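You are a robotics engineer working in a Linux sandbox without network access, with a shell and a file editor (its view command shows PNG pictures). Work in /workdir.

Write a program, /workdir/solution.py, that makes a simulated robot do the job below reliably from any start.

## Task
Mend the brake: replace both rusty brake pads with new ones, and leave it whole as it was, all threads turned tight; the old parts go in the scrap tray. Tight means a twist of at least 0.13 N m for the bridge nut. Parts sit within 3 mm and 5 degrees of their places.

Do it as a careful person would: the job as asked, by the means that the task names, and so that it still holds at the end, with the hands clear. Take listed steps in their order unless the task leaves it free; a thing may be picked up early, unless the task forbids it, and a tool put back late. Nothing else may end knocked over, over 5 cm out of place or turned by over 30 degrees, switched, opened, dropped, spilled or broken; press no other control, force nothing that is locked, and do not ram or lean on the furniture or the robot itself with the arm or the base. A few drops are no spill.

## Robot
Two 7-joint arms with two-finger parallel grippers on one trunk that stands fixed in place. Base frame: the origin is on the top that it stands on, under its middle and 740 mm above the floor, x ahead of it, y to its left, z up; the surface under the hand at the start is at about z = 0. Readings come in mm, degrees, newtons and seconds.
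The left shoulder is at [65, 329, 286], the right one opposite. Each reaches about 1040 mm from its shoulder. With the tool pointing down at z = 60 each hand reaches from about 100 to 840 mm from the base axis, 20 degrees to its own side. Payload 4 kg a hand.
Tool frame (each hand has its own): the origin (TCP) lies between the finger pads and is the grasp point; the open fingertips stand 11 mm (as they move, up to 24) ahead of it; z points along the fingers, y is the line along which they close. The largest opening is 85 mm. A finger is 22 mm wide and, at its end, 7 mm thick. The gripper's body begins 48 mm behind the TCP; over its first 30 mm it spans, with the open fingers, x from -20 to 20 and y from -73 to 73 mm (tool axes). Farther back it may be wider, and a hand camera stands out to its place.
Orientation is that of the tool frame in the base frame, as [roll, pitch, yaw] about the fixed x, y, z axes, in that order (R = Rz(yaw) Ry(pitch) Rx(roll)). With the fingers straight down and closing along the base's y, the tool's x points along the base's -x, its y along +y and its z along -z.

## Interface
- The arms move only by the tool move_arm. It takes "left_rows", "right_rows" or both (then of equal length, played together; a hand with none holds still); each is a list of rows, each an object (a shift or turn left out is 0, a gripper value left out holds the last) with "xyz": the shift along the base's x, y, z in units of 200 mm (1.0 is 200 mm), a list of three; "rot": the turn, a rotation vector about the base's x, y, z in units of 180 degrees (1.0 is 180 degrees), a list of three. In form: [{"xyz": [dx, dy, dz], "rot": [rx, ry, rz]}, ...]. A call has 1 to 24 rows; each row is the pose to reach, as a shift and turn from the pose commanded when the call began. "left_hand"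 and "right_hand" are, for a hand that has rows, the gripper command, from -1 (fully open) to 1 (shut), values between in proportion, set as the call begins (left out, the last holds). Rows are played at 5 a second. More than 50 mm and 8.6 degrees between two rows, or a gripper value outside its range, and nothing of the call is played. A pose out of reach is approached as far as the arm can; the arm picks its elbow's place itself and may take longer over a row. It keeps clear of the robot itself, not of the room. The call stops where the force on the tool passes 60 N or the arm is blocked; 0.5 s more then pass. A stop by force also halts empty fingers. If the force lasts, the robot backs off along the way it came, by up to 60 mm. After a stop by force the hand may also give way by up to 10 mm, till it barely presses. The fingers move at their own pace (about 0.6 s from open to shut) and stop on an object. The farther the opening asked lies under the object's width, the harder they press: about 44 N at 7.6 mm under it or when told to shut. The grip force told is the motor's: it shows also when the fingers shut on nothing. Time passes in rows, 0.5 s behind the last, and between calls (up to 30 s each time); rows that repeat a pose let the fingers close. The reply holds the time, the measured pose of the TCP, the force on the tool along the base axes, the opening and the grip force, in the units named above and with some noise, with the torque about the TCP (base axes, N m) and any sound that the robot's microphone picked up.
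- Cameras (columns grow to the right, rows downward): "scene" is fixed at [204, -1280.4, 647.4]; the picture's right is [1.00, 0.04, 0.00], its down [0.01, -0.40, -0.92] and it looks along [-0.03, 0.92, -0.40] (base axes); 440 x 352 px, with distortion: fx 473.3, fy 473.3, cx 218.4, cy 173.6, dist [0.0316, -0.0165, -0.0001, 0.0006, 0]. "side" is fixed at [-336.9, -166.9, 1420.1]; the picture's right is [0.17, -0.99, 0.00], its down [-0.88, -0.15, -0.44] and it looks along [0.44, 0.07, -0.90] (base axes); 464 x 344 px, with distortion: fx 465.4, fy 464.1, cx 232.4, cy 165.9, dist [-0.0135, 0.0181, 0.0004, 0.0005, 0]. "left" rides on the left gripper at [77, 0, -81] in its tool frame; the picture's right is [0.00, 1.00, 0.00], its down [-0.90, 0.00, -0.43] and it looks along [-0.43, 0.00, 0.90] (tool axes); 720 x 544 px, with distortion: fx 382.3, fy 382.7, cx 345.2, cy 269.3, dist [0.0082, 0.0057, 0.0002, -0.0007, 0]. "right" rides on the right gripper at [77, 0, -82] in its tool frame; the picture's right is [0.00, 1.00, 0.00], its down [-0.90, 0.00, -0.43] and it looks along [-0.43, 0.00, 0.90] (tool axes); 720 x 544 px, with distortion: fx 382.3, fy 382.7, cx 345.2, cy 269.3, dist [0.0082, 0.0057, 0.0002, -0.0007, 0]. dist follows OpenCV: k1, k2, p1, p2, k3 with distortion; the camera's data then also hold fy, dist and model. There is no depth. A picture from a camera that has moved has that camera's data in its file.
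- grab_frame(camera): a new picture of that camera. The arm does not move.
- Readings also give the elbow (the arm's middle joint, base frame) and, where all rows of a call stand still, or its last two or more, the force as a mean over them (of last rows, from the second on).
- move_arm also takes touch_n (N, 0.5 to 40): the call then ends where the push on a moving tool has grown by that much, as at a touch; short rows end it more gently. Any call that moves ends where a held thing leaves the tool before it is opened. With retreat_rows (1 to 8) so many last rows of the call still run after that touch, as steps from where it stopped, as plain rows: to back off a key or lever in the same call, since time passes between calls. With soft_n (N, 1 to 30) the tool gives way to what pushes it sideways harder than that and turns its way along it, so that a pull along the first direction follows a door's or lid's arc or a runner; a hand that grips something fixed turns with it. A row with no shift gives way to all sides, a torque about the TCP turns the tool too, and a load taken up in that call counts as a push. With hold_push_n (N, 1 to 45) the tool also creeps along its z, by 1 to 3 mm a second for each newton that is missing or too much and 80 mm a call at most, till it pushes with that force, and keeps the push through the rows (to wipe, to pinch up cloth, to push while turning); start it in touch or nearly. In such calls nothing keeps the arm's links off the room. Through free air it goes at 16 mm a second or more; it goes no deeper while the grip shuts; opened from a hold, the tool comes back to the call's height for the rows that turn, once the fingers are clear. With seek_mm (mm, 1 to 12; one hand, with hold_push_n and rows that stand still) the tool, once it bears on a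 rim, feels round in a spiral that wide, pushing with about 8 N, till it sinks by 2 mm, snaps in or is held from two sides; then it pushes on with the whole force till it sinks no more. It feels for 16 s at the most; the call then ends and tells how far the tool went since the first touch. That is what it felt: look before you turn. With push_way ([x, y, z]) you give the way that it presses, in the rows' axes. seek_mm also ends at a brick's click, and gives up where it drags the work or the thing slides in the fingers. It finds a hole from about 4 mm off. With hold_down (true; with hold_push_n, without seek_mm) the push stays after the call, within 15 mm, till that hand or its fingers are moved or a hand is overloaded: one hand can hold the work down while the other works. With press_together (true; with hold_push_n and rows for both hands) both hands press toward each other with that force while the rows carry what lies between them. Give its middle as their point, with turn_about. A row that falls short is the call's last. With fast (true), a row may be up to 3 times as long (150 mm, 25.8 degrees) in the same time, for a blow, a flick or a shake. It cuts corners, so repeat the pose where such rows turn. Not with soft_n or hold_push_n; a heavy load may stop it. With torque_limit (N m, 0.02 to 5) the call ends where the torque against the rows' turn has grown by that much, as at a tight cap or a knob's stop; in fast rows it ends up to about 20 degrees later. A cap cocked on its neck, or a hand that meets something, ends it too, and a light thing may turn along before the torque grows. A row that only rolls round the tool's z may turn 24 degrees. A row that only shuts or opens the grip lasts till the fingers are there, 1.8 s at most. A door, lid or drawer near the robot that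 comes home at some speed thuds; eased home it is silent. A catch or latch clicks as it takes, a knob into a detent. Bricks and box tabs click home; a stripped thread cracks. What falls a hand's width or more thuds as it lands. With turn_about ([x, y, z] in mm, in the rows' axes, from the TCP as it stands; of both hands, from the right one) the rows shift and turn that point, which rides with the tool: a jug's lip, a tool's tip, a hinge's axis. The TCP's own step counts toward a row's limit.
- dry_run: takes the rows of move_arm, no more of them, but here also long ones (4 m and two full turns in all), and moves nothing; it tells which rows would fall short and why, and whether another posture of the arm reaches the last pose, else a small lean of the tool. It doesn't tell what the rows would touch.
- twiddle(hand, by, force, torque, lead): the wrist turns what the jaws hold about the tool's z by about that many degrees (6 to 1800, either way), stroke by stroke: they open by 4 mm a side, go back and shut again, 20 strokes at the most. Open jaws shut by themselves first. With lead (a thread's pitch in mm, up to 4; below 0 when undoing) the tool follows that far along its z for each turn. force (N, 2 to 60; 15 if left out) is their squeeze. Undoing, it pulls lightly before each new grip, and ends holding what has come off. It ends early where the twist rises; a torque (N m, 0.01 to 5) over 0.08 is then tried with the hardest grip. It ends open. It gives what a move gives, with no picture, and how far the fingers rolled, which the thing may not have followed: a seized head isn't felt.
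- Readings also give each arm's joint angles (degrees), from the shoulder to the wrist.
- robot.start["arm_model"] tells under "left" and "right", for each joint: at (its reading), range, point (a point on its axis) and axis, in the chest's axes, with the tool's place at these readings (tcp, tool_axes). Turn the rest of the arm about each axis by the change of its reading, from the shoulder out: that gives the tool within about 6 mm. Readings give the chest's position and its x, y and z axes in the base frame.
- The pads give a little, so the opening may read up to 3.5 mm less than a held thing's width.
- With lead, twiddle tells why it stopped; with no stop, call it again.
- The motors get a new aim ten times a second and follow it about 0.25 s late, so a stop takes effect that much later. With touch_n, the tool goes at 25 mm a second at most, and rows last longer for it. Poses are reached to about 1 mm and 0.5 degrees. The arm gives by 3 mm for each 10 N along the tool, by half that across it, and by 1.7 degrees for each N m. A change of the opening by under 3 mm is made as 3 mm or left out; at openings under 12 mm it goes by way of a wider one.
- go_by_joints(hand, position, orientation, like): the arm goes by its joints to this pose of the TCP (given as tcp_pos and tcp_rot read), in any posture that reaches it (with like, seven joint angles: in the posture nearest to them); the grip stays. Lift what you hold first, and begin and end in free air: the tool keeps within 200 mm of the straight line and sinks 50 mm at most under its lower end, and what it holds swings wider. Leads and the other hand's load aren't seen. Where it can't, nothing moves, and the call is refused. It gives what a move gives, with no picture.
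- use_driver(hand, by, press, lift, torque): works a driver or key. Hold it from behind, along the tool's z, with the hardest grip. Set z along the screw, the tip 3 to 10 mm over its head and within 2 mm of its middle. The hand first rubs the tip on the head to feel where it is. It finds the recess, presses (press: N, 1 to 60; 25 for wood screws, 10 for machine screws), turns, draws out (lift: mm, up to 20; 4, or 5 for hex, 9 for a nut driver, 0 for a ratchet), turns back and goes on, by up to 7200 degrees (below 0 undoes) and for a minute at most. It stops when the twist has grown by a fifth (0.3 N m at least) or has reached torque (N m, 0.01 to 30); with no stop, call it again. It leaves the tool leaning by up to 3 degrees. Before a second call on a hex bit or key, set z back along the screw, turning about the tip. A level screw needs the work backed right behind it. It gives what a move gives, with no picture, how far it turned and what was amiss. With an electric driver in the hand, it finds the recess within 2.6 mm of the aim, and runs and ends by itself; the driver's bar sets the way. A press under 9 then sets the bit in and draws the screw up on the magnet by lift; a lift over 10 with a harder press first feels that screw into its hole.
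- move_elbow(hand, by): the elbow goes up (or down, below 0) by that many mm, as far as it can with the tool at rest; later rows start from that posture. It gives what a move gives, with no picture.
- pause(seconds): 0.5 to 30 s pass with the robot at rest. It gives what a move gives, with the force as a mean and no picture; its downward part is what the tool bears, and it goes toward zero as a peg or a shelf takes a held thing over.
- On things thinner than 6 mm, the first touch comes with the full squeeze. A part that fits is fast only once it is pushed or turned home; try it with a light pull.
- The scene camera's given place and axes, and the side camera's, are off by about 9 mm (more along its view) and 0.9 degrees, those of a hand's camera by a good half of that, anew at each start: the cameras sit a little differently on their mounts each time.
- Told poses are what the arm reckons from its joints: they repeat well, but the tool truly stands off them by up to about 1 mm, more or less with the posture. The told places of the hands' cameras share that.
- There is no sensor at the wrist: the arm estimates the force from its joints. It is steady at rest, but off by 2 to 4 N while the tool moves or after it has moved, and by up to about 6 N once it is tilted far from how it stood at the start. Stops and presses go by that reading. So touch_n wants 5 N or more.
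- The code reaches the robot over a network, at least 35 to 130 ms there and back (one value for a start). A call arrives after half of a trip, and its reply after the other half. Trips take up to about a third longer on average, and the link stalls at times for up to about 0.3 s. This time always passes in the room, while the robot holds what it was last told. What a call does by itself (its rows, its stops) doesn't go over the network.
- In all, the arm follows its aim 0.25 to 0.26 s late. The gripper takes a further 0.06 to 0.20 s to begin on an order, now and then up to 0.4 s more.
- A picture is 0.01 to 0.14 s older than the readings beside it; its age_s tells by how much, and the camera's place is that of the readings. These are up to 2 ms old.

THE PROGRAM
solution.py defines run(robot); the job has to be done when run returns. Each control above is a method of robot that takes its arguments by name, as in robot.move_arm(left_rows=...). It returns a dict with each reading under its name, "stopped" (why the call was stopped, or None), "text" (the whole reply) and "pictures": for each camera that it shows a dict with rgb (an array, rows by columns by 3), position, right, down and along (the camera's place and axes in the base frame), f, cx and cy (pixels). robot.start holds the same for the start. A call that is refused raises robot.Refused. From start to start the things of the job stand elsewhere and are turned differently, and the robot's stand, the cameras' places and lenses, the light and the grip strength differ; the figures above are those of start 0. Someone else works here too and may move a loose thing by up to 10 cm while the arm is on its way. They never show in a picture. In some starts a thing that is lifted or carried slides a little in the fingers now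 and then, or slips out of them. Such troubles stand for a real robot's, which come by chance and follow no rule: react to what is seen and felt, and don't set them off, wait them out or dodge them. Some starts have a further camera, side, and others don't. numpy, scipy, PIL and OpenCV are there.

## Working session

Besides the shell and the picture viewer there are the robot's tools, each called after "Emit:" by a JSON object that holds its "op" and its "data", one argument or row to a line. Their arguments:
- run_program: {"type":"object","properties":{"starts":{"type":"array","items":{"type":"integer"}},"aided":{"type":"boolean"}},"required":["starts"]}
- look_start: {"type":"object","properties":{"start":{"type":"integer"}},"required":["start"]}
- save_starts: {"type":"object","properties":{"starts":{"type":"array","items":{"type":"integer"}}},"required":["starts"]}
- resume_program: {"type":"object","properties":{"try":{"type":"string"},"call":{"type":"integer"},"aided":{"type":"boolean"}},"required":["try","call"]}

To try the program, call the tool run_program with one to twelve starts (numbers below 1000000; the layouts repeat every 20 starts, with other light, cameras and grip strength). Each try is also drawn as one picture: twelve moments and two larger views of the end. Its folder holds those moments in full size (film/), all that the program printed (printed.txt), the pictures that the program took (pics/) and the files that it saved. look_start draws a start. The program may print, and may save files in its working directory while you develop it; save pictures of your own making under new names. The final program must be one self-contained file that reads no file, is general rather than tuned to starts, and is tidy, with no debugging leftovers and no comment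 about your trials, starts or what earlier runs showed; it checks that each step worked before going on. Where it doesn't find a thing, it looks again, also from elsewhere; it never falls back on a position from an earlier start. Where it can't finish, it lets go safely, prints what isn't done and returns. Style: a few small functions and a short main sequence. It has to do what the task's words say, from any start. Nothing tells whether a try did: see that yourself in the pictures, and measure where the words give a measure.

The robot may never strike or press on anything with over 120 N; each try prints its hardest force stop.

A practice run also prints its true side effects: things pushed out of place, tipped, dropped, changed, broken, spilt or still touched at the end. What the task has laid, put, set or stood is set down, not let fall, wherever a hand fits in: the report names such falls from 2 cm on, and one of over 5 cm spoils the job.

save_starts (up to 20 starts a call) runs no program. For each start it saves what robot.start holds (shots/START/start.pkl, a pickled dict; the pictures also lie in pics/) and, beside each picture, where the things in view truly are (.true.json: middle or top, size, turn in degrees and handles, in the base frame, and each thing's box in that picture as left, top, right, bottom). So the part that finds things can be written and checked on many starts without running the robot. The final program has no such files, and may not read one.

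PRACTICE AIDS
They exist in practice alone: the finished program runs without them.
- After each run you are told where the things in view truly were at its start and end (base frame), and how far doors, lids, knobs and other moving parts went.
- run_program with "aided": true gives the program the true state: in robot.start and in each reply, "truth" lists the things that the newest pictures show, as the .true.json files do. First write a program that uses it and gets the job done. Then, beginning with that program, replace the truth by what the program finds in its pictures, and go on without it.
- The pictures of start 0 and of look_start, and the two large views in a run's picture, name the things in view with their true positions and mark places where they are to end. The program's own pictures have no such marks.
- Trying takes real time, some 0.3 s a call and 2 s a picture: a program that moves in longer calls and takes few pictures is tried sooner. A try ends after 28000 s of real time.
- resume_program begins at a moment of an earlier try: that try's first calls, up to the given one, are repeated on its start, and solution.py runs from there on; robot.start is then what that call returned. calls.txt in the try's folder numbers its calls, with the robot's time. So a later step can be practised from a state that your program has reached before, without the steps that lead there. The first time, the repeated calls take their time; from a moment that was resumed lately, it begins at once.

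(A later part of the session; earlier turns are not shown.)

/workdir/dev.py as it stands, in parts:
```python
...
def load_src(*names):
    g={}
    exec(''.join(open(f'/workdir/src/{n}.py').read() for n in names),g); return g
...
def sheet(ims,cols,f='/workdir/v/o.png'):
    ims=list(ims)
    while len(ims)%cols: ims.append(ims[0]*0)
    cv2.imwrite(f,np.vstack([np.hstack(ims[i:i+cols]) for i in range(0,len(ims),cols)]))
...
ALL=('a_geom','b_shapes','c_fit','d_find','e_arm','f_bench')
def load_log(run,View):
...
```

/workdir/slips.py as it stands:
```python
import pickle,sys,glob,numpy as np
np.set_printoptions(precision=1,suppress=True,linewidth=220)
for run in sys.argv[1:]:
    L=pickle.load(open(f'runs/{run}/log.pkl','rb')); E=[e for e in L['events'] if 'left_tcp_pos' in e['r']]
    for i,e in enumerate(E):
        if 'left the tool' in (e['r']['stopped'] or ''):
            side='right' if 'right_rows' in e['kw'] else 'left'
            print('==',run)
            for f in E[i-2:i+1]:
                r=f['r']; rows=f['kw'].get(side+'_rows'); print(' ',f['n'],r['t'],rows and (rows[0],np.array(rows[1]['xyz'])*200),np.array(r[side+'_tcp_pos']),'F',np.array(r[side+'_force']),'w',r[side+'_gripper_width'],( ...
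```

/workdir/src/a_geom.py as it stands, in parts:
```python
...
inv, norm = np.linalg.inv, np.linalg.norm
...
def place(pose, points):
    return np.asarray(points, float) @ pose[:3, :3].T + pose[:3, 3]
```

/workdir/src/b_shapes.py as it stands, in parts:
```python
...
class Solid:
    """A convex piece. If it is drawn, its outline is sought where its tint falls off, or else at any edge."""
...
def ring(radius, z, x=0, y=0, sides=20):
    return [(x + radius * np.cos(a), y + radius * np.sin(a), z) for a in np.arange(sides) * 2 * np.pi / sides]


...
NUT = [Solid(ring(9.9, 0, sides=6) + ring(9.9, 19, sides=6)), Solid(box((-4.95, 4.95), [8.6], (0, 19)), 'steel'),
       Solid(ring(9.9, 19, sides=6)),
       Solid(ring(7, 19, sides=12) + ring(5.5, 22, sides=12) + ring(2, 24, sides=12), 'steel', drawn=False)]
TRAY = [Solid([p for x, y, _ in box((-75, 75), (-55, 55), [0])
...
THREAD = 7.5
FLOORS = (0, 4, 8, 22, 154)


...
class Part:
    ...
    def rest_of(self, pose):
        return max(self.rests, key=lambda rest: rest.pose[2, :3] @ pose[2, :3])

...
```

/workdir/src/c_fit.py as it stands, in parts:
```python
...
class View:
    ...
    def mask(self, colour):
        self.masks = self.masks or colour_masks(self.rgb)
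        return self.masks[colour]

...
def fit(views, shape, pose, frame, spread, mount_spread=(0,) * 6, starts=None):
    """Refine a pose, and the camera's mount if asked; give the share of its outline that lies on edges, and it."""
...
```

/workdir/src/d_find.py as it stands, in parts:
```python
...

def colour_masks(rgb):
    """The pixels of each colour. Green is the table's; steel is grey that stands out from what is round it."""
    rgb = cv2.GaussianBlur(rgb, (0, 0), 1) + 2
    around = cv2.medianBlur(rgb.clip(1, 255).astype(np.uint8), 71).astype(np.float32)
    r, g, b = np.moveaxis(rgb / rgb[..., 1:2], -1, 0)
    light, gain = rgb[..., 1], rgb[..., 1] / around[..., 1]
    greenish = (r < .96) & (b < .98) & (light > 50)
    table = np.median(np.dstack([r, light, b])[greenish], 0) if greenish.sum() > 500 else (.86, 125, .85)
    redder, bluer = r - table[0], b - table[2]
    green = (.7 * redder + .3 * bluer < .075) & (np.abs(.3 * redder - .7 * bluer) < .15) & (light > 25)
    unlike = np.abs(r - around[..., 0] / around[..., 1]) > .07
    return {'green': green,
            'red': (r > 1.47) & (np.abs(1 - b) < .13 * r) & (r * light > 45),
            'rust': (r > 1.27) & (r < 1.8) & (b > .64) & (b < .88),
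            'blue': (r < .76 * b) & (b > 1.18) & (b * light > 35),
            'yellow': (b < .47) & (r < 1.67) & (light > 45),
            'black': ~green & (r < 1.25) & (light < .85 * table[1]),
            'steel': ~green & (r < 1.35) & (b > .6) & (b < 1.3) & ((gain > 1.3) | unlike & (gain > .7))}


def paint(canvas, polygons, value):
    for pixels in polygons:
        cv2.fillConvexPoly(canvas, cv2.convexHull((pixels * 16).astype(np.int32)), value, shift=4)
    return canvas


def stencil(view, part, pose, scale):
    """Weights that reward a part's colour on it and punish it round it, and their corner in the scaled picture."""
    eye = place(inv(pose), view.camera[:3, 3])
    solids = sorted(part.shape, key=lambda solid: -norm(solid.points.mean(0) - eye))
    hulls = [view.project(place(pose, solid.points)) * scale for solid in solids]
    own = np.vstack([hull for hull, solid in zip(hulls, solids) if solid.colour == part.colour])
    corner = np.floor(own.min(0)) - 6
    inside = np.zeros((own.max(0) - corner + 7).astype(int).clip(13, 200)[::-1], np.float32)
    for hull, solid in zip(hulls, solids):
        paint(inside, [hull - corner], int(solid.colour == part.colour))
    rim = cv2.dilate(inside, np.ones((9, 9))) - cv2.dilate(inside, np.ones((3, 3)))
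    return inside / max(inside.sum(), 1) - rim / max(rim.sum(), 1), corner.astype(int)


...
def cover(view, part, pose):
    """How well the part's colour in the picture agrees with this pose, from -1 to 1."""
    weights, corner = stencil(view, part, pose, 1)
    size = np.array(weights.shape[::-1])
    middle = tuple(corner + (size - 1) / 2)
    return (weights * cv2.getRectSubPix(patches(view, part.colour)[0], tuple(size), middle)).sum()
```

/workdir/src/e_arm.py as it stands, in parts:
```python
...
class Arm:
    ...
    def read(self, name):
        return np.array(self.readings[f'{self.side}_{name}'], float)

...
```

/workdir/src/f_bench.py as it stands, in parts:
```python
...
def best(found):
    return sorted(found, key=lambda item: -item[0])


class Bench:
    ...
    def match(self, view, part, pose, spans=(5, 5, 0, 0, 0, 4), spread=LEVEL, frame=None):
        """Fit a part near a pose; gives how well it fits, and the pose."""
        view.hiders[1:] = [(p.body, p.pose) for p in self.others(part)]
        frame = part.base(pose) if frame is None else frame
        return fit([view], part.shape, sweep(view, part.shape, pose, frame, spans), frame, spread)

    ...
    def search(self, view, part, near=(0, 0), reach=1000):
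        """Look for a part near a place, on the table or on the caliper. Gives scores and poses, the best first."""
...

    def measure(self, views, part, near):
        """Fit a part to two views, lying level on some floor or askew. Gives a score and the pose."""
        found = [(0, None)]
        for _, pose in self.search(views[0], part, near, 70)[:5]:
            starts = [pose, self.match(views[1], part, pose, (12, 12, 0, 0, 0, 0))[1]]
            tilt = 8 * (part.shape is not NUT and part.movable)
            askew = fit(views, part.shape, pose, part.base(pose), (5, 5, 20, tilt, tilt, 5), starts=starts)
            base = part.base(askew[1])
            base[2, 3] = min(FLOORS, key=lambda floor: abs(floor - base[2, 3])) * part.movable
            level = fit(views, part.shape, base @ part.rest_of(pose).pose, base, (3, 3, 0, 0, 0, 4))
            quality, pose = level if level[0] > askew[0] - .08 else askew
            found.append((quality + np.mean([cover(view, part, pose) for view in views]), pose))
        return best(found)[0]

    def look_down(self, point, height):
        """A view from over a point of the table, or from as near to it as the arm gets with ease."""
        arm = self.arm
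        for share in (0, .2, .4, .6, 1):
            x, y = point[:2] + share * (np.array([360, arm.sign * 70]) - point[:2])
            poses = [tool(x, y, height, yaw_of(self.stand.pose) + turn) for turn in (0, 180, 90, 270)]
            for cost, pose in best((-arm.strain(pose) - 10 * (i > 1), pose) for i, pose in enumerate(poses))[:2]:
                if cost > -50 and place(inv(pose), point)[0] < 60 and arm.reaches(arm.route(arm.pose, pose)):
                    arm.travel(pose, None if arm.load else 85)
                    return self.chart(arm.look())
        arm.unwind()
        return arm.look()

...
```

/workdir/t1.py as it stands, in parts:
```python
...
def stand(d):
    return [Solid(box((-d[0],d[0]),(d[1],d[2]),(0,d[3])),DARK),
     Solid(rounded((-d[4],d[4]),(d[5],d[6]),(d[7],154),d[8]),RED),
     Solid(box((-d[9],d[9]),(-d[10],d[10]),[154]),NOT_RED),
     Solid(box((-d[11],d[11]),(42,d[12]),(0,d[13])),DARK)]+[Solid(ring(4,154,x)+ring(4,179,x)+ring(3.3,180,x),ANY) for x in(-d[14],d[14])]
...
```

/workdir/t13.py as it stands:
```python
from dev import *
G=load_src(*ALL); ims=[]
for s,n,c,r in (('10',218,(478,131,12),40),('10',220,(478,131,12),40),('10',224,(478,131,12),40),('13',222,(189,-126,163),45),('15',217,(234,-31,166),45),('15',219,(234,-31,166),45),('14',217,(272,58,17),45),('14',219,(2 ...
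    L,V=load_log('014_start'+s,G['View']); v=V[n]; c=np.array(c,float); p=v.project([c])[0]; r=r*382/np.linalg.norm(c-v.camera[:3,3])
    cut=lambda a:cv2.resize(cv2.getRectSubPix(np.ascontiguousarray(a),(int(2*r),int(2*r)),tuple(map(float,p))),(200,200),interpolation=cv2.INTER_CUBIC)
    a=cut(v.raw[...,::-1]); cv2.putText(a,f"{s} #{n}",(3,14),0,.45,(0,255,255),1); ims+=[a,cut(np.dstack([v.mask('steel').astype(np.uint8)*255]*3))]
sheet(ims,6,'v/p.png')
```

```bash
cd /workdir && ls runs/013_start2 | head -30; cat runs/013_start2/trace.txt | grep -v "  fit" | head -120; cat runs/013_start2/printed.txt | head
```

```text
calls.txt
film
film.png
log.pkl
pics
printed.txt
solution.py
trace.txt
0 #0 ===== use  cpu 0
31 #15 calibrated left [ 73.62   4.88 -83.9  -20.11 -19.76  88.3 ] err [-0.3  0.2  0. ] 0.6
31 #15 ===== remove_nut bridge nut cpu 1
43 #25 took bridge nut 17.3 [0.1 0.2 0.2]
145 #58   load bridge nut [-0.  0.  0. -0. -0.  0.] err [-0.2  0.5 -2.9] 0.4
152 #63 set bridge nut [-70. 179.   0.]
152 #63 ===== remove_nut bridge nut cpu 2
164 #73 took bridge nut 16.7 [0.4 1.2 1.4]
262 #106   load bridge nut [ 0.  0.  0.  0.  0. -0.] err [-1.5  0.  -1.9] -0.3 TILT 1
267 #111 set bridge nut [-140.  171.   -0.]
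267 #111 ===== park bridge cpu 3
271 #114 choose left bridge [-27.   0.  26. 180.   0.   0.] twist -42 -80 goal [-130.  240.    0.]
280 #122 took bridge 22.0 [-1.2  1.9  1.5]
285 #125   load bridge [ 0.   0.1  0.6 -0.  -0.   0.2] err [ 0.1 -0.2  0.1] 0.8
291 #130 set bridge [-131.  240.   -0.]
291 #130 ===== park clip cpu 3
294 #133 choose left clip [-74.   0.  25. 180.   0.   0.] twist -49 -89 goal [-150.  300.    0.]
303 #141 took clip 19.9 [-0.9  1.1 -1. ]
308 #144   load clip [ 0.2 -0.5 -0.9 -0.1  1.  -0.2] err [ 0.8  0.  -0.2] 0.3
314 #149 set clip [-150.  300.   -0.]
314 #149 ===== scrap rusty pad cpu 4
324 #155 choose left rusty pad [  3.  -4.  73. 178.  -0. -23.] twist -28 55 goal [-304.   35.    4.]
336 #164 took rusty pad 4.8 [0.1 0.9 0.1]
346 #168   load rusty pad [  0.6   0.6 -15.9   0.3  -0.4   0.1] err [0.2 0.3 1.3] 0.6 TILT 1
352 #173 set rusty pad [-304.   36.    4.]
352 #173 ===== scrap rusty pad cpu 4
353 #176   !! dry_run left hand would fall short: row 4, 5, 6, 7 (row 4: the arm would meet the robot's body; short by 24.0 mm and 102.0 degrees; another posture of the arm reaches the last pose)
353 #177   !! dry_run left hand would fall short: row 4, 5, 6, 7 (row 4: the arm would meet the robot's body; short by 24.0 mm and 102.0 degrees; another posture of the arm reaches the last pose)
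353 #178   !! dry_run left hand would fall short: row 4, 5, 6, 7, 8 (row 4: the arm would meet the robot's body; short by 24.0 mm and 102.0 degrees; another posture of the arm reaches the last pose)
353 #179   !! dry_run left hand would fall short: row 4, 5, 6, 7, 8 (row 4: the arm would meet the robot's body; short by 23.0 mm and 95.0 degrees; another posture of the arm reaches the last pose)
353 #180   !! dry_run left hand would fall short: row 4, 5, 6, 7 (row 4: the arm would meet the robot's body; short by 23.0 mm and 95.0 degrees; another posture of the arm reaches the last pose)
353 #181   !! dry_run left hand would fall short: row 4, 5, 6, 7 (row 4: the arm would meet the robot's body; short by 23.0 mm and 95.0 degrees; another posture of the arm reaches the last pose)
353 #182 choose left rusty pad [   3.   -5.   73.   -0. -165.   -0.] twist -54 -112 goal [-234.   36.    4.]
365 #191 took rusty pad 4.8 [-0.5  1.9 -0.1]
372 #194   load rusty pad [ 0.4  0.1 -0.1  0.   0.1 -0. ] err [-0.5  0.7  0.2] 0.4
378 #199 set rusty pad [-234.   36.    4.]
378 #199 ===== mount new pad cpu 4
384 #204 choose left new pad [  0.  -4.  71. 180.   0.   0.] twist -14 -36 goal [  0. -12. 111.]
391 #212 took new pad 4.8 [-0.5 -0.4  0.4]
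396 #215   load new pad [ 1.   0.1  0.5  0.  -0.9  0. ] err [-0.5  1.1 -0.5] -0.4
397 #217   load new pad [ 1.   0.1  0.5  0.  -0.9  0. ] err [-0.1  1.2 -0.2] -0.5 TILT 1
403 #221 inserted new pad 111.3 [-0.7  1.2  1.1]
405 #224 ===== mount new pad cpu 5
409 #229 choose left new pad [  0.  -4.  71. 180.   0.   0.] twist -8 139 goal [  0.  12. 111.]
416 #237 took new pad 4.8 [-1.2  1.3  0.8]
424 #241   load new pad [-2.7  0.6 -5.   0.2  1.8  0. ] err [-0.9 -2.1 -4.9] -0.4
425 #243   load new pad [-2.2  0.7 -4.7  0.3  1.9  0. ] err [-0.7 -1.  -4.9] -0.6 TILT 2
430 #246 inserted new pad 107.5 [-2.  -1.3  0.4]
432 #249 ===== use  cpu 6
432 #249 ===== mount clip cpu 6
432 #250   !! dry_run left hand would fall short: row 6, 7 (row 6: joint 6, 7 at its end (1 is at the shoulder); short by 29.0 mm and 31.0 degrees; another posture of the arm reaches the last pose)
432 #251   !! dry_run left hand would fall short: row 7, 8 (row 7: joint 7 at its end (1 is at the shoulder); short by 31.0 mm and 132.0 degrees; another posture of the arm reaches the last pose)
432 #252 choose left clip [-74.   0.  25. 180.   0.   0.] twist -89 149 goal [  0.   0. 154.]
444 #261 took clip 19.9 [0.4 0.7 0.2]
452 #265   load clip [-0.2  0.2  0.4  0.1 -0.   0.1] err [-1.1 -1.1 -0.2] 0.4
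453 #267   load clip [-0.1  0.2  0.6  0.1 -0.1  0. ] err [-0.2 -0.3  0.6] 0.3
459 #271 inserted clip 154.3 [0.6 1.4 1.9]
461 #274 ===== mount bridge cpu 7
461 #275 choose left bridge [-27.   0.  26. 180.   0.   0.] twist -80 -42 goal [  0.   0. 156.]
472 #284 took bridge 22.0 [-0.8  1.   1.1]
477 #287   load bridge [-0.  -0.1  0.8 -0.  -0.   0.1] err [0.2 0.1 1.2] 0.5
478 #289   load bridge [-0.  -0.2  0.8 -0.1 -0.   0.2] err [-0.   0.7  0.8] 0.5
483 #293 inserted bridge 156.7 [0.2 1.8 1.7]
485 #296 ===== mount_nut bridge nut cpu 8
494 #304 took bridge nut 17.3 [0.5 0.4 2.5]
499 #307   load bridge nut [-0. -0.  0. -0.  0. -0.] err [ 0.6  0.6 -1.8] 0.2
500 #309   load bridge nut [-0.   0.  -0.1 -0.   0.   0. ] err [ 0.4  0.2 -1. ] 0.7
511 #314   !! move_arm the left tool went since the first touch: [0.3, 2.0, -4.6] | stopped in row 3 (left hand): it sank and bears again, or is held from two sides; the commanded pose is now the measured one
512 #315 inserted bridge nut 175.3 [-0.9  0.8 -0.2]
553 #329   !! move_arm stopped in row 9 (left hand): the torque grew by the amount asked; the commanded pose is now the measured one
592 #347   !! move_arm stopped in row 11 (left hand): the torque grew by the amount asked; the commanded pose is now the measured one
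630 #365   !! move_arm stopped in row 3 (left hand): the torque grew by the amount asked; the commanded pose is now the measured one
638 #372 ===== mount_nut bridge nut cpu 9
646 #380 took bridge nut 17.3 [-1.4  0.8  0.8]
651 #383   load bridge nut [ 0.   0.  -0.5  0.  -0.  -0. ] err [ 0.1 -0.7 -2. ] 0.5
652 #385   load bridge nut [ 0.   0.  -0.6  0.  -0.  -0. ] err [-0.5 -0.2 -2.4] 1.0
656 #389 inserted bridge nut 174.7 [-0.5  1.5  0.8]
736 #415   !! move_arm stopped in row 11 (left hand): the torque grew by the amount asked; the commanded pose is now the measured one
755 #427   !! move_arm stopped in row 11 (left hand): the torque grew by the amount asked; the commanded pose is now the measured one
768 #439 ** done
768 done
```

View /workdir/start0/pics/000_side.png

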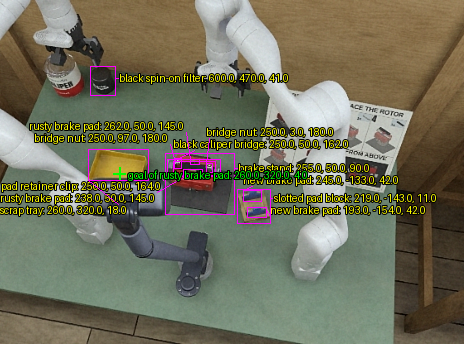

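View /workdir/v/p.png

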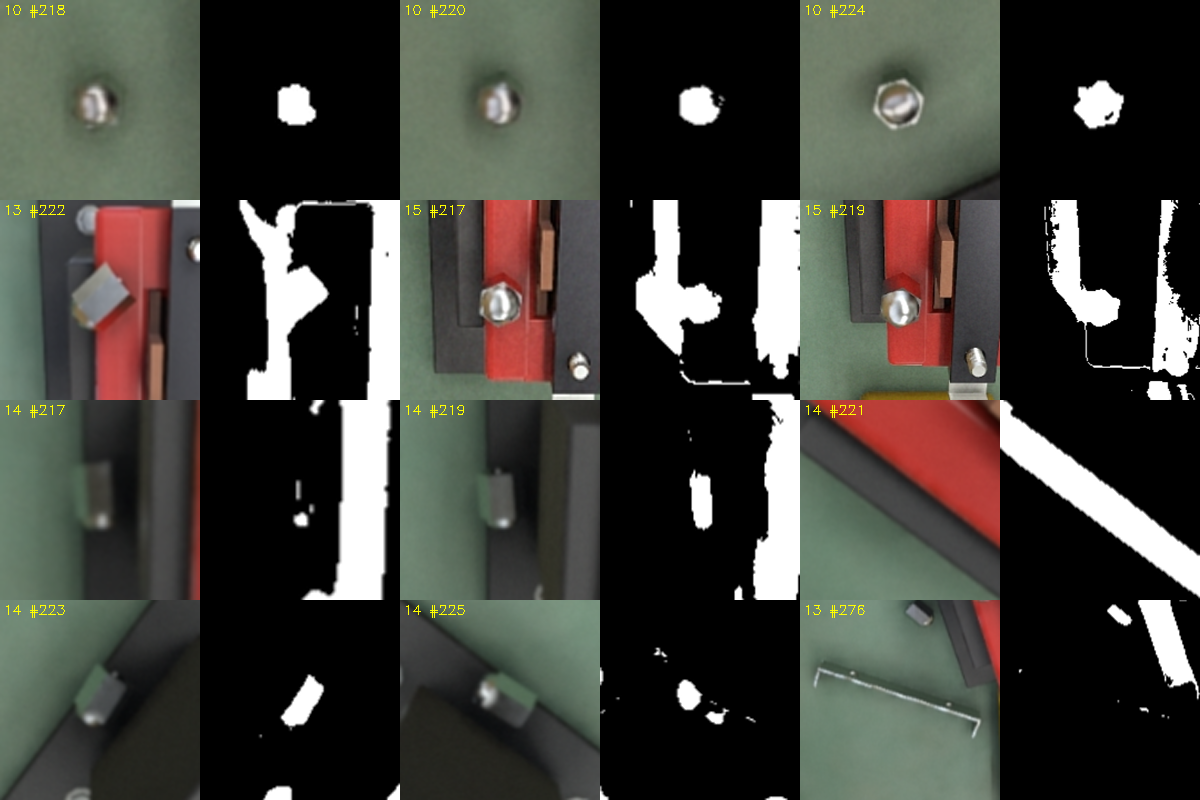

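```bash
cd /workdir && python3 - <<'E'
import re
p='src/d_find.py'; s=open(p).read()
old=s[s.index("    unlike = "):s.index("    return {'green'")]
s=s.replace(old,"    unlike = (np.abs(r - around[..., 0] / around[..., 1]) > .07) & (light > .7 * table[1])\n    bright = gain > np.where(green, 1.2, 1.3)\n")
s=s.replace("'steel': ~green & (r < 1.35) & (b > .6) & (b < 1.3) & ((gain > 1.3) | unlike & (gain > .7))}","'steel': (r < 1.35) & (b > .6) & (b < 1.3) & np.where(green, bright & table_round, bright | unlike)}")
s=s.replace("    bright = gain","    table_round = np.abs(around[..., 1] / table[1] - 1) < .25\n    bright = gain")
open(p,'w').write(s)
E
python3 t13.py; python3 - <<'E'
from dev import *
G=load_src(*ALL); ims=[]
for s,n in (('13',276),('14',217),('15',217),('5',272)):
    L,V=load_log('014_start'+s,G['View']); v=V[n]
    ims+=[cv2.resize(np.ascontiguousarray(v.raw[...,::-1]),(360,272)),cv2.resize(np.dstack([v.mask('steel').astype(np.uint8)*255]*3),(360,272),interpolation=cv2.INTER_AREA)]
sheet(ims,4)
E
```

```text
(no output)
```

View /workdir/v/p.png

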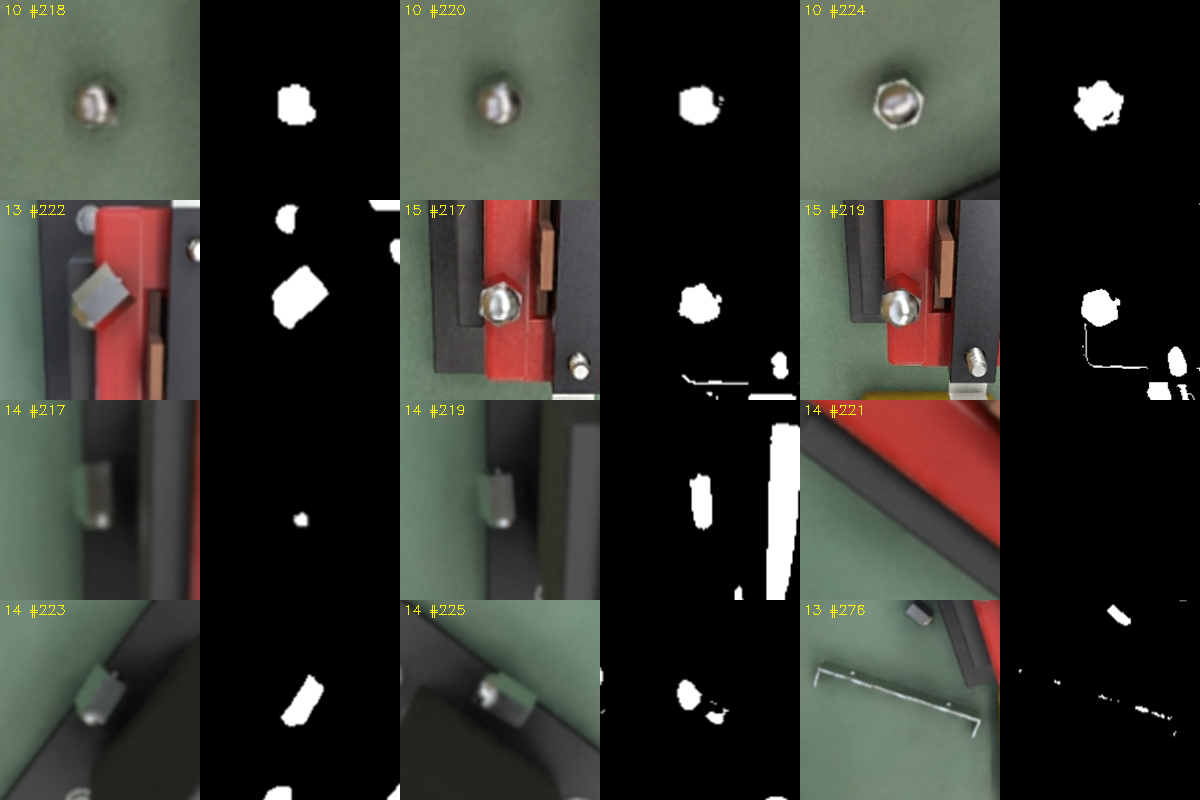

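View /workdir/v/o.png

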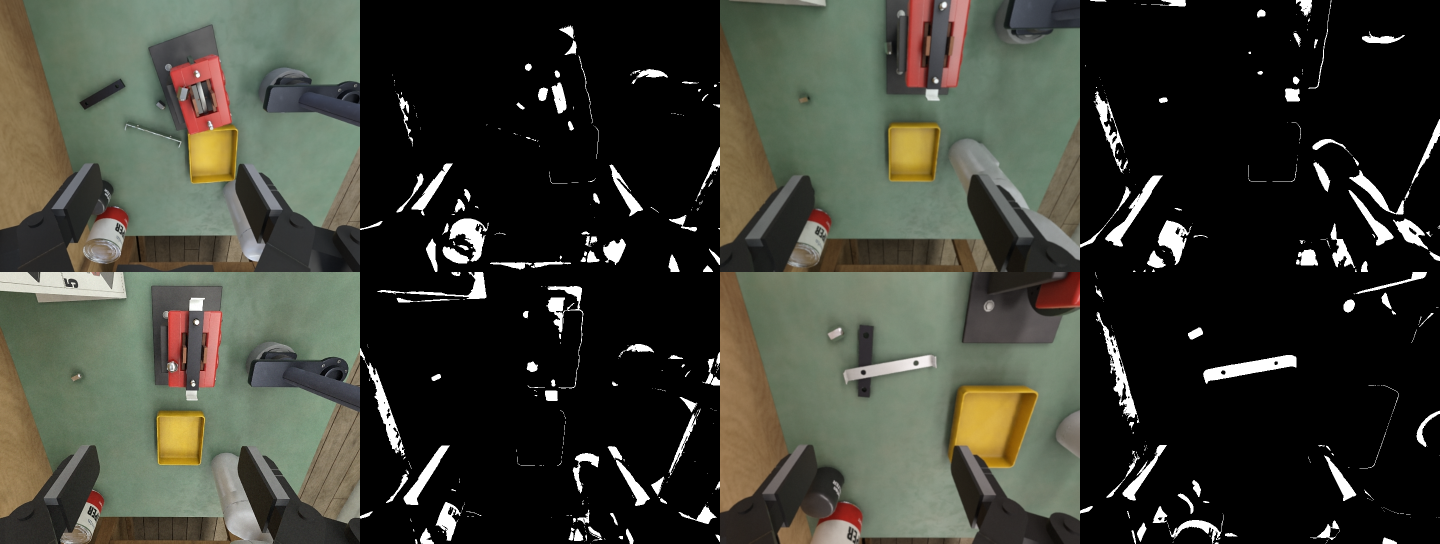

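```bash
cd /workdir && python3 slips.py $(ls runs | grep -E '^01[1-4]') 2>&1 | cut -c1-200
```

```text
== 013_start4
  121 287.9 (1, array([-0.4, -0. ,  0.7])) [297.4 -87.5 182.5] F [-0.5 -0.6 -0.8] w 34.4 
  122 289.1 (1, array([0., 0., 0.])) [297.4 -87.6 182.4] F [-0.2 -0.8 -0.8] w 22.0 
  123 290.9 (8, array([ 0.,  0., 38.])) [297.6 -87.3 215.5] F [-0.4 -0.5 -0.2] w 0.0 stopped in row 8 (left hand): the held thing left the tool; the comman
== 013_start6
  102 251.6 (3, array([0. , 0. , 3.5])) [198.9 -96.8 206.5] F [ 0.1  1.6 -3.9] w 16.6 
  103 252.9 (4, array([ 0.,  0., 15.])) [198.9 -96.6 222.1] F [ 0.6  2.3 -3.2] w 16.6 
  104 255.0 (13, array([ 171.1,  186.4, -134.5])) [332.3  49.2 232.7] F [ 0.   0.8 -2.2] w 0.0 stopped in row 8 (left hand): the held thing left the tool; the comman
== 013_start6
  125 278.2 (1, array([0., 0., 0.])) [199.6 -23.3 182.8] F [-0.3  2.2 -4. ] w 21.8 
  126 280.4 (8, array([ 0.,  0., 38.])) [199.1 -23.5 220.7] F [ 1.2  1.1 -4.4] w 21.8 
  127 281.8 (11, array([ 239.9,  121.9, -134.4])) [339.   47.9 231.8] F [ 0.5  1.4 -1.8] w 0.0 stopped in row 5 (left hand): the held thing left the tool; the comman
== 013_start7
  139 316.7 (1, array([ 0.1,  0.8, -0.1])) [199.8 123.5 179. ] F [-1.2  1.6  1.5] w 34.1 
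  140 317.9 (1, array([0., 0., 0.])) [199.6 123.4 179. ] F [-1.1  1.5  1.2] w 20.0 
  141 319.9 (8, array([ 0.,  0., 38.])) [200.  123.6 216.7] F [ 1.3  0.8 -1.1] w 0.0 stopped in row 8 (left hand): the held thing left the tool; the comman
== 013_start8
  140 308.0 (1, array([-0.6,  0.5,  0.4])) [249.3 172.7 179. ] F [-0.8 -1.3 -0.5] w 33.6 
  141 309.2 (1, array([0., 0., 0.])) [249.3 172.9 178.8] F [-0.7 -1.4  0. ] w 20.0 
  142 310.8 (8, array([ 0.,  0., 38.])) [248.9 173.7 206.5] F [-0.2 -0.8 -0.7] w 0.0 stopped in row 6 (left hand): the held thing left the tool; the comman
== 014_start13
  214 344.2 (3, array([0. , 0. , 3.5])) [ 148.8 -145.4  206.2] F [ 2.9  2.3 -1.1] w 16.8 
  215 345.6 (4, array([ 0.,  0., 15.])) [ 148.4 -146.2  222.2] F [-0.7  2.   0.5] w 16.8 
  216 348.4 (14, array([41.4, 74.3, 10.8])) [182.7 -85.6 233.1] F [-0.6 -0.3  1.2] w 0.0 stopped in row 12 (left hand): the held thing left the tool; the comma
== 014_start13
  268 420.1 (8, array([ 0.,  0., 38.])) [149.2 -26.7 217.4] F [-0.2 -3.5 -3. ] w 20.1 
  269 421.6 (5, array([160.2,  57. ,  12.7])) [307.8  30.7 230.5] F [-3.8 -1.7  0.1] w 19.6 
  270 422.8 (3, array([  1.6,  -0.4, -96.7])) [310.1  31.9 132.8] F [1.  1.3 1.4] w 0.0 stopped in row 3 (left hand): the held thing left the tool; the comman
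```

```bash
cd /workdir && python3 - <<'E'
p='src/d_find.py'; s=open(p).read()
a=s.index("def colour_masks"); b=s.index("def paint")
s=s[:a]+'''def colour_masks(sharp):
    """The pixels of each colour. Green is the table's; steel is grey that stands out from what is round it."""
    rgb = cv2.GaussianBlur(sharp, (0, 0), 1) + 2
    around = cv2.medianBlur(rgb.clip(1, 255).astype(np.uint8), 71).astype(np.float32)
    r, g, b = np.moveaxis(rgb / rgb[..., 1:2], -1, 0)
    light = rgb[..., 1]
    greenish = (r < .96) & (b < .98) & (light > 50)
    table = np.median(np.dstack([r, light, b])[greenish], 0) if greenish.sum() > 500 else (.86, 125, .85)
    redder, bluer = r - table[0], b - table[2]
    green = (.7 * redder + .3 * bluer < .075) & (np.abs(.3 * redder - .7 * bluer) < .15) & (light > 25)
    bright = ~green & (light > 1.3 * around[..., 1])
    unlike = ~green & (np.abs(r - around[..., 0] / around[..., 1]) > .07) & (light > .7 * table[1])
    glint = sharp.mean(2) > 1.2 * np.maximum(cv2.medianBlur(sharp.mean(2).astype(np.uint8), 15), .8 * table[1])
    return {'green': green & ~glint,
            'red': (r > 1.47) & (np.abs(1 - b) < .13 * r) & (r * light > 45),
            'rust': (r > 1.27) & (r < 1.8) & (b > .64) & (b < .88),
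            'blue': (r < .76 * b) & (b > 1.18) & (b * light > 35),
            'yellow': (b < .47) & (r < 1.67) & (light > 45),
            'black': ~green & (r < 1.25) & (light < .85 * table[1]),
            'steel': (r < 1.35) & (b > .6) & (b < 1.3) & (bright | unlike | glint)}


'''+s[b:]
s=s.replace('''    own = np.vstack([hull for hull, solid in zip(hulls, solids) if solid.colour == part.colour])
''','''    mirrors = [solid.flat and np.ptp(place(pose, solid.points)[:, 2]) > 4 for solid in solids]
    coloured = [solid.colour == part.colour and not mirror for solid, mirror in zip(solids, mirrors)]
    own = np.vstack(list(itertools.compress(hulls, coloured)))
''').replace('''    for hull, solid in zip(hulls, solids):
        paint(inside, [hull - corner], int(solid.colour == part.colour))
''','''    for hull, value in zip(hulls, coloured):
        paint(inside, [hull - corner], int(value))
''')
open(p,'w').write(s)

p='src/b_shapes.py'; s=open(p).read()
s=s.replace("       Solid(ring(9.9, 19, sides=6)),\n","       Solid(ring(9.9, 19, sides=6), 'steel'),\n")
s=s.replace("FLOORS = (0, 4, 8, 22, 154)\n","")
open(p,'w').write(s)

p='src/f_bench.py'; s=open(p).read()
a=s.index("    def measure"); b=s.index("    def look_down")
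s=s[:a]+'''    def in_tray(self, pose):
        return self.tray.known and all(np.abs(place(inv(self.tray.pose), pose[:3, 3])) < (79, 59, 35))

    def floors(self, part, pose):
        """The heights of all that a part may lie on at this place."""
        x, y, _ = place(inv(self.stand.pose), pose[:3, 3])
        if part.movable and abs(x) < 110 and -70 < y < 80:
            return 7.5, 154, 156, 168
        if part.movable and self.in_tray(pose):
            return 4,
        return (0, 8, 22) if part in self.new_pads else (0,)

    def measure(self, views, part, near):
        """Fit a part to two views, lying level on some floor or else askew. Gives a score and the pose."""
        found = [(0, None)]
        for _, pose in self.search(views[0], part, near, 70)[:5]:
            starts = [pose, self.match(views[1], part, pose, (12, 12, 0, 0, 0, 0))[1]]
            tilt = 8 * (part.shape is not NUT and part.movable)
            askew = fit(views, part.shape, pose, part.base(pose), (5, 5, 20, tilt, tilt, 5), starts=starts)
            base = part.base(askew[1])
            gap = min((base[2, 3] - floor for floor in self.floors(part, base)), key=abs)
            base[2, 3] -= gap
            level = fit(views, part.shape, base @ part.rest_of(pose).pose, base, (3, 3, 0, 0, 0, 4))
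            quality, pose = askew if part.movable and gap > 2.5 and askew[0] > level[0] + .08 else level
            found.append((quality + np.mean([cover(view, part, pose) for view in views]), pose))
        return best(found)[0]

'''+s[b:]
open(p,'w').write(s)
E
python3 t13.py; python3 t12.py "" 2>&1 | cut -c1-190
```

```text
0 #164 bridge nu tilt90 z9 far ['1.48'] false ['1.18', '1.13'] 1.0s | q1.44 rest1 err[-0.1  0.4 -0.4] floor 0.0 askew 0 0.5s
0 #219 bridge nu tilt90 z9 far ['1.42'] false ['0.57', '0.55'] 0.7s | q1.41 rest1 err[-0.1 -0.2 -0.4] floor 0.0 askew 0 0.5s
0 #245 black cal tilt0 z6 far ['1.64'] false ['0.82', '0.70'] 0.7s | q1.71 rest0 err[-0.2  0.5 -0. ] floor 0.0 askew 0 0.5s
0 #272 pad retai tilt0 z10 far ['1.81'] false ['1.04', '1.02'] 2.0s | q1.82 rest0 err[-0.9  0.2  0. ] floor 0.0 askew 0 1.0s
0 #301 rusty bra tilt0 z36 far ['1.52'] false ['0.33'] 0.4s | q1.58 rest0 err[ 0.3 -0.6  1.2] floor 3.2 askew 0 0.7s
0 #327 rusty bra tilt90 z7 far ['1.20'] false ['0.72', '0.67'] 1.0s | q1.42 rest1 err[-0.6  0.1  0. ] floor 0.0 askew 0 1.1s
0 #351 new brake tilt90 z7 far ['1.85'] false ['0.75', '-0.01'] 0.3s | q1.88 rest2 err[-0.8 -0.1  0. ] floor 0.0 askew 0 0.9s
0 #374 new brake tilt0 z56 far ['1.66'] false ['0.63', '0.33'] 0.5s | q1.23 rest0 err[-0.4  5.8  0. ] floor 22.0 askew 0 0.7s
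5 #164 bridge nu tilt90 z9 far ['1.23'] false ['1.08', '1.06'] 0.8s | q1.49 rest1 err[ 0.3 -1.  -0.4] floor 0.0 askew 0 0.5s
5 #219 bridge nu tilt90 z9 far ['1.38'] false ['0.84', '0.80'] 0.7s | q1.48 rest1 err[-1.  -0.7 -0.4] floor 0.0 askew 0 0.5s
5 #245 black cal tilt0 z6 far ['1.41'] false ['0.86', '0.61'] 0.8s | q1.65 rest0 err[-0.2 -0.4  0. ] floor 0.0 askew 0 0.4s
5 #272 pad retai tilt6 z19 far ['1.80'] false ['0.78', '0.71'] 3.0s | q1.09 rest0 err[-4.7  9.4 -1.6] floor 7.4 askew 6 0.9s
5 #302 rusty bra tilt90 z7 far ['1.55'] false ['0.92', '0.84'] 1.9s | q1.71 rest2 err[ 0.2 -0.5  0. ] floor 0.0 askew 0 0.8s
5 #329 rusty bra tilt90 z7 far ['1.26'] false ['0.45', '0.39'] 1.3s | q1.45 rest1 err[-0.6  0.4  3.6] floor 3.6 askew 8 0.8s
5 #353 new brake tilt0 z42 far [] false [] 0.1s | q1.42 rest0 err[-1.3 -0.2  0. ] floor 8.0 askew 0 0.7s
5 #376 new brake tilt0 z42 far ['1.24'] false [] 0.2s | q1.42 rest0 err[-1.  -0.8  0. ] floor 8.0 askew 0 0.7s
6 #164 bridge nu tilt90 z9 far ['1.40'] false ['1.10', '0.92'] 0.9s | q1.56 rest1 err[-0.1  0.3 -0.4] floor 0.0 askew 0 0.5s
6 #218 bridge nu tilt90 z9 far ['1.40'] false ['0.95', '0.79'] 1.0s | q1.61 rest1 err[ 11.6 -51.9  -0.4] floor 0.0 askew 0 0.8s
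6 #244 black cal tilt180 z6 far ['1.72'] false ['0.80', '0.66'] 0.7s | q1.80 rest0 err[-0.4  0.5 -0. ] floor 0.0 askew 0 0.4s
6 #270 pad retai tilt180 z10 far ['1.85'] false ['1.12', '1.09'] 3.1s | q1.79 rest2 err[-0.4 -3.5  6.6] floor 6.8 askew 10 0.9s
6 #298 rusty bra tilt90 z7 far ['1.70'] false ['1.29', '0.63'] 0.7s | q1.71 rest2 err[-0.   0.8  0. ] floor 0.0 askew 0 0.8s
10 #166 bridge nu tilt90 z9 far ['1.39'] false ['1.10', '1.03'] 0.7s | q1.36 rest1 err[ 0.6  1.  -0.4] floor 0.0 askew 0 0.8s
10 #220 bridge nu tilt0 z12 far ['0.89'] false ['0.88', '0.80'] 0.8s | q0.82 rest1 err[ 2.3  1.  -3.4] floor 0.0 askew 0 0.5s
10 #246 black cal tilt90 z11 far ['1.51'] false ['0.67', '0.61'] 0.4s | q1.42 rest1 err[-0.5  0.3  0. ] floor 0.0 askew 0 0.4s
10 #273 pad retai tilt0 z10 far ['1.86'] false ['0.77', '0.76'] 1.8s | q1.69 rest0 err[-0.   0.5  0. ] floor 0.0 askew 0 0.9s
10 #311 rusty bra tilt90 z7 far ['1.83'] false ['0.64', '0.62'] 2.0s | q1.69 rest2 err[ 0.2 -0.3  0. ] floor 0.0 askew 0 0.7s
10 #338 rusty bra tilt90 z12 far ['1.79'] false ['0.77', '0.30'] 1.3s | q1.62 rest2 err[-0.4  0.6  1.1] floor 6.3 askew 12 0.7s
13 #168 bridge nu tilt90 z9 far ['1.61'] false ['1.16', '1.02'] 0.7s | q1.50 rest1 err[-0.5 -0.2 -0.4] floor 0.0 askew 0 0.5s
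13 #224 bridge nu tilt90 z163 far ['1.32'] false ['0.76', '0.69'] 1.0s | q1.30 rest1 err[-0.2  0.8  1.6] floor 156.0 askew 0 0.6s
13 #250 black cal tilt180 z6 far ['1.66'] false ['0.73', '0.59'] 1.0s | q1.73 rest0 err[-0.   0.9  0. ] floor 0.0 askew 0 0.4s
13 #278 pad retai tilt90 z10 far [] false ['1.00', '0.93'] 1.6s | q1.18 rest1 err[-0.4  0.2 -0. ] floor 0.0 askew 0 0.9s
14 #164 bridge nu tilt90 z9 far ['1.42'] false ['0.96', '0.94'] 1.2s | q1.43 rest1 err[ 0.1 -0.3 -0.4] floor 0.0 askew 0 0.5s
14 #219 bridge nu tilt90 z17 far [] false ['0.98', '0.71'] 0.9s | q0.00
14 #316 new brake tilt78 z13 far ['1.26'] false [] 0.3s | q1.29 rest1 err[-1.6 -1.2  2. ] floor 8.0 askew 0 0.9s
14 #339 new brake tilt90 z7 far ['1.85'] false ['0.88', '0.82'] 0.5s | q1.88 rest2 err[-0.5 -0.8  0. ] floor 0.0 askew 0 0.9s
15 #165 bridge nu tilt90 z9 far ['1.25'] false ['1.05', '0.95'] 1.0s | q1.52 rest1 err[-1.   0.4 -0.4] floor 0.0 askew 0 0.5s
15 #219 bridge nu tilt0 z166 far ['1.38'] false ['0.96', '0.91'] 0.7s | q1.32 rest0 err[-0.5  0.3  2. ] floor 156.0 askew 0 1.0s
15 #246 black cal tilt180 z6 far ['1.72'] false ['0.68', '0.55'] 1.0s | q1.68 rest0 err[-0.8 -0.2  0. ] floor 0.0 askew 0 0.5s
15 #272 pad retai tilt0 z10 far ['1.85'] false ['1.00', '0.81'] 2.8s | q1.70 rest0 err[-1.   0.6  0. ] floor 0.0 askew 0 1.0s
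15 #300 rusty bra tilt90 z7 far ['1.40'] false ['0.98', '0.90'] 1.5s | q1.73 rest2 err[-0.2 -0.3  0. ] floor 0.0 askew 0 0.9s
15 #326 rusty bra tilt90 z7 far [] false ['0.80', '0.70'] 1.9s | q0.86 rest1 err[24.1 33.7  0. ] floor 0.0 askew 0 0.9s
```

```bash
cd /workdir && cp v/o.png v/q.png
```

```text
(no output)
```

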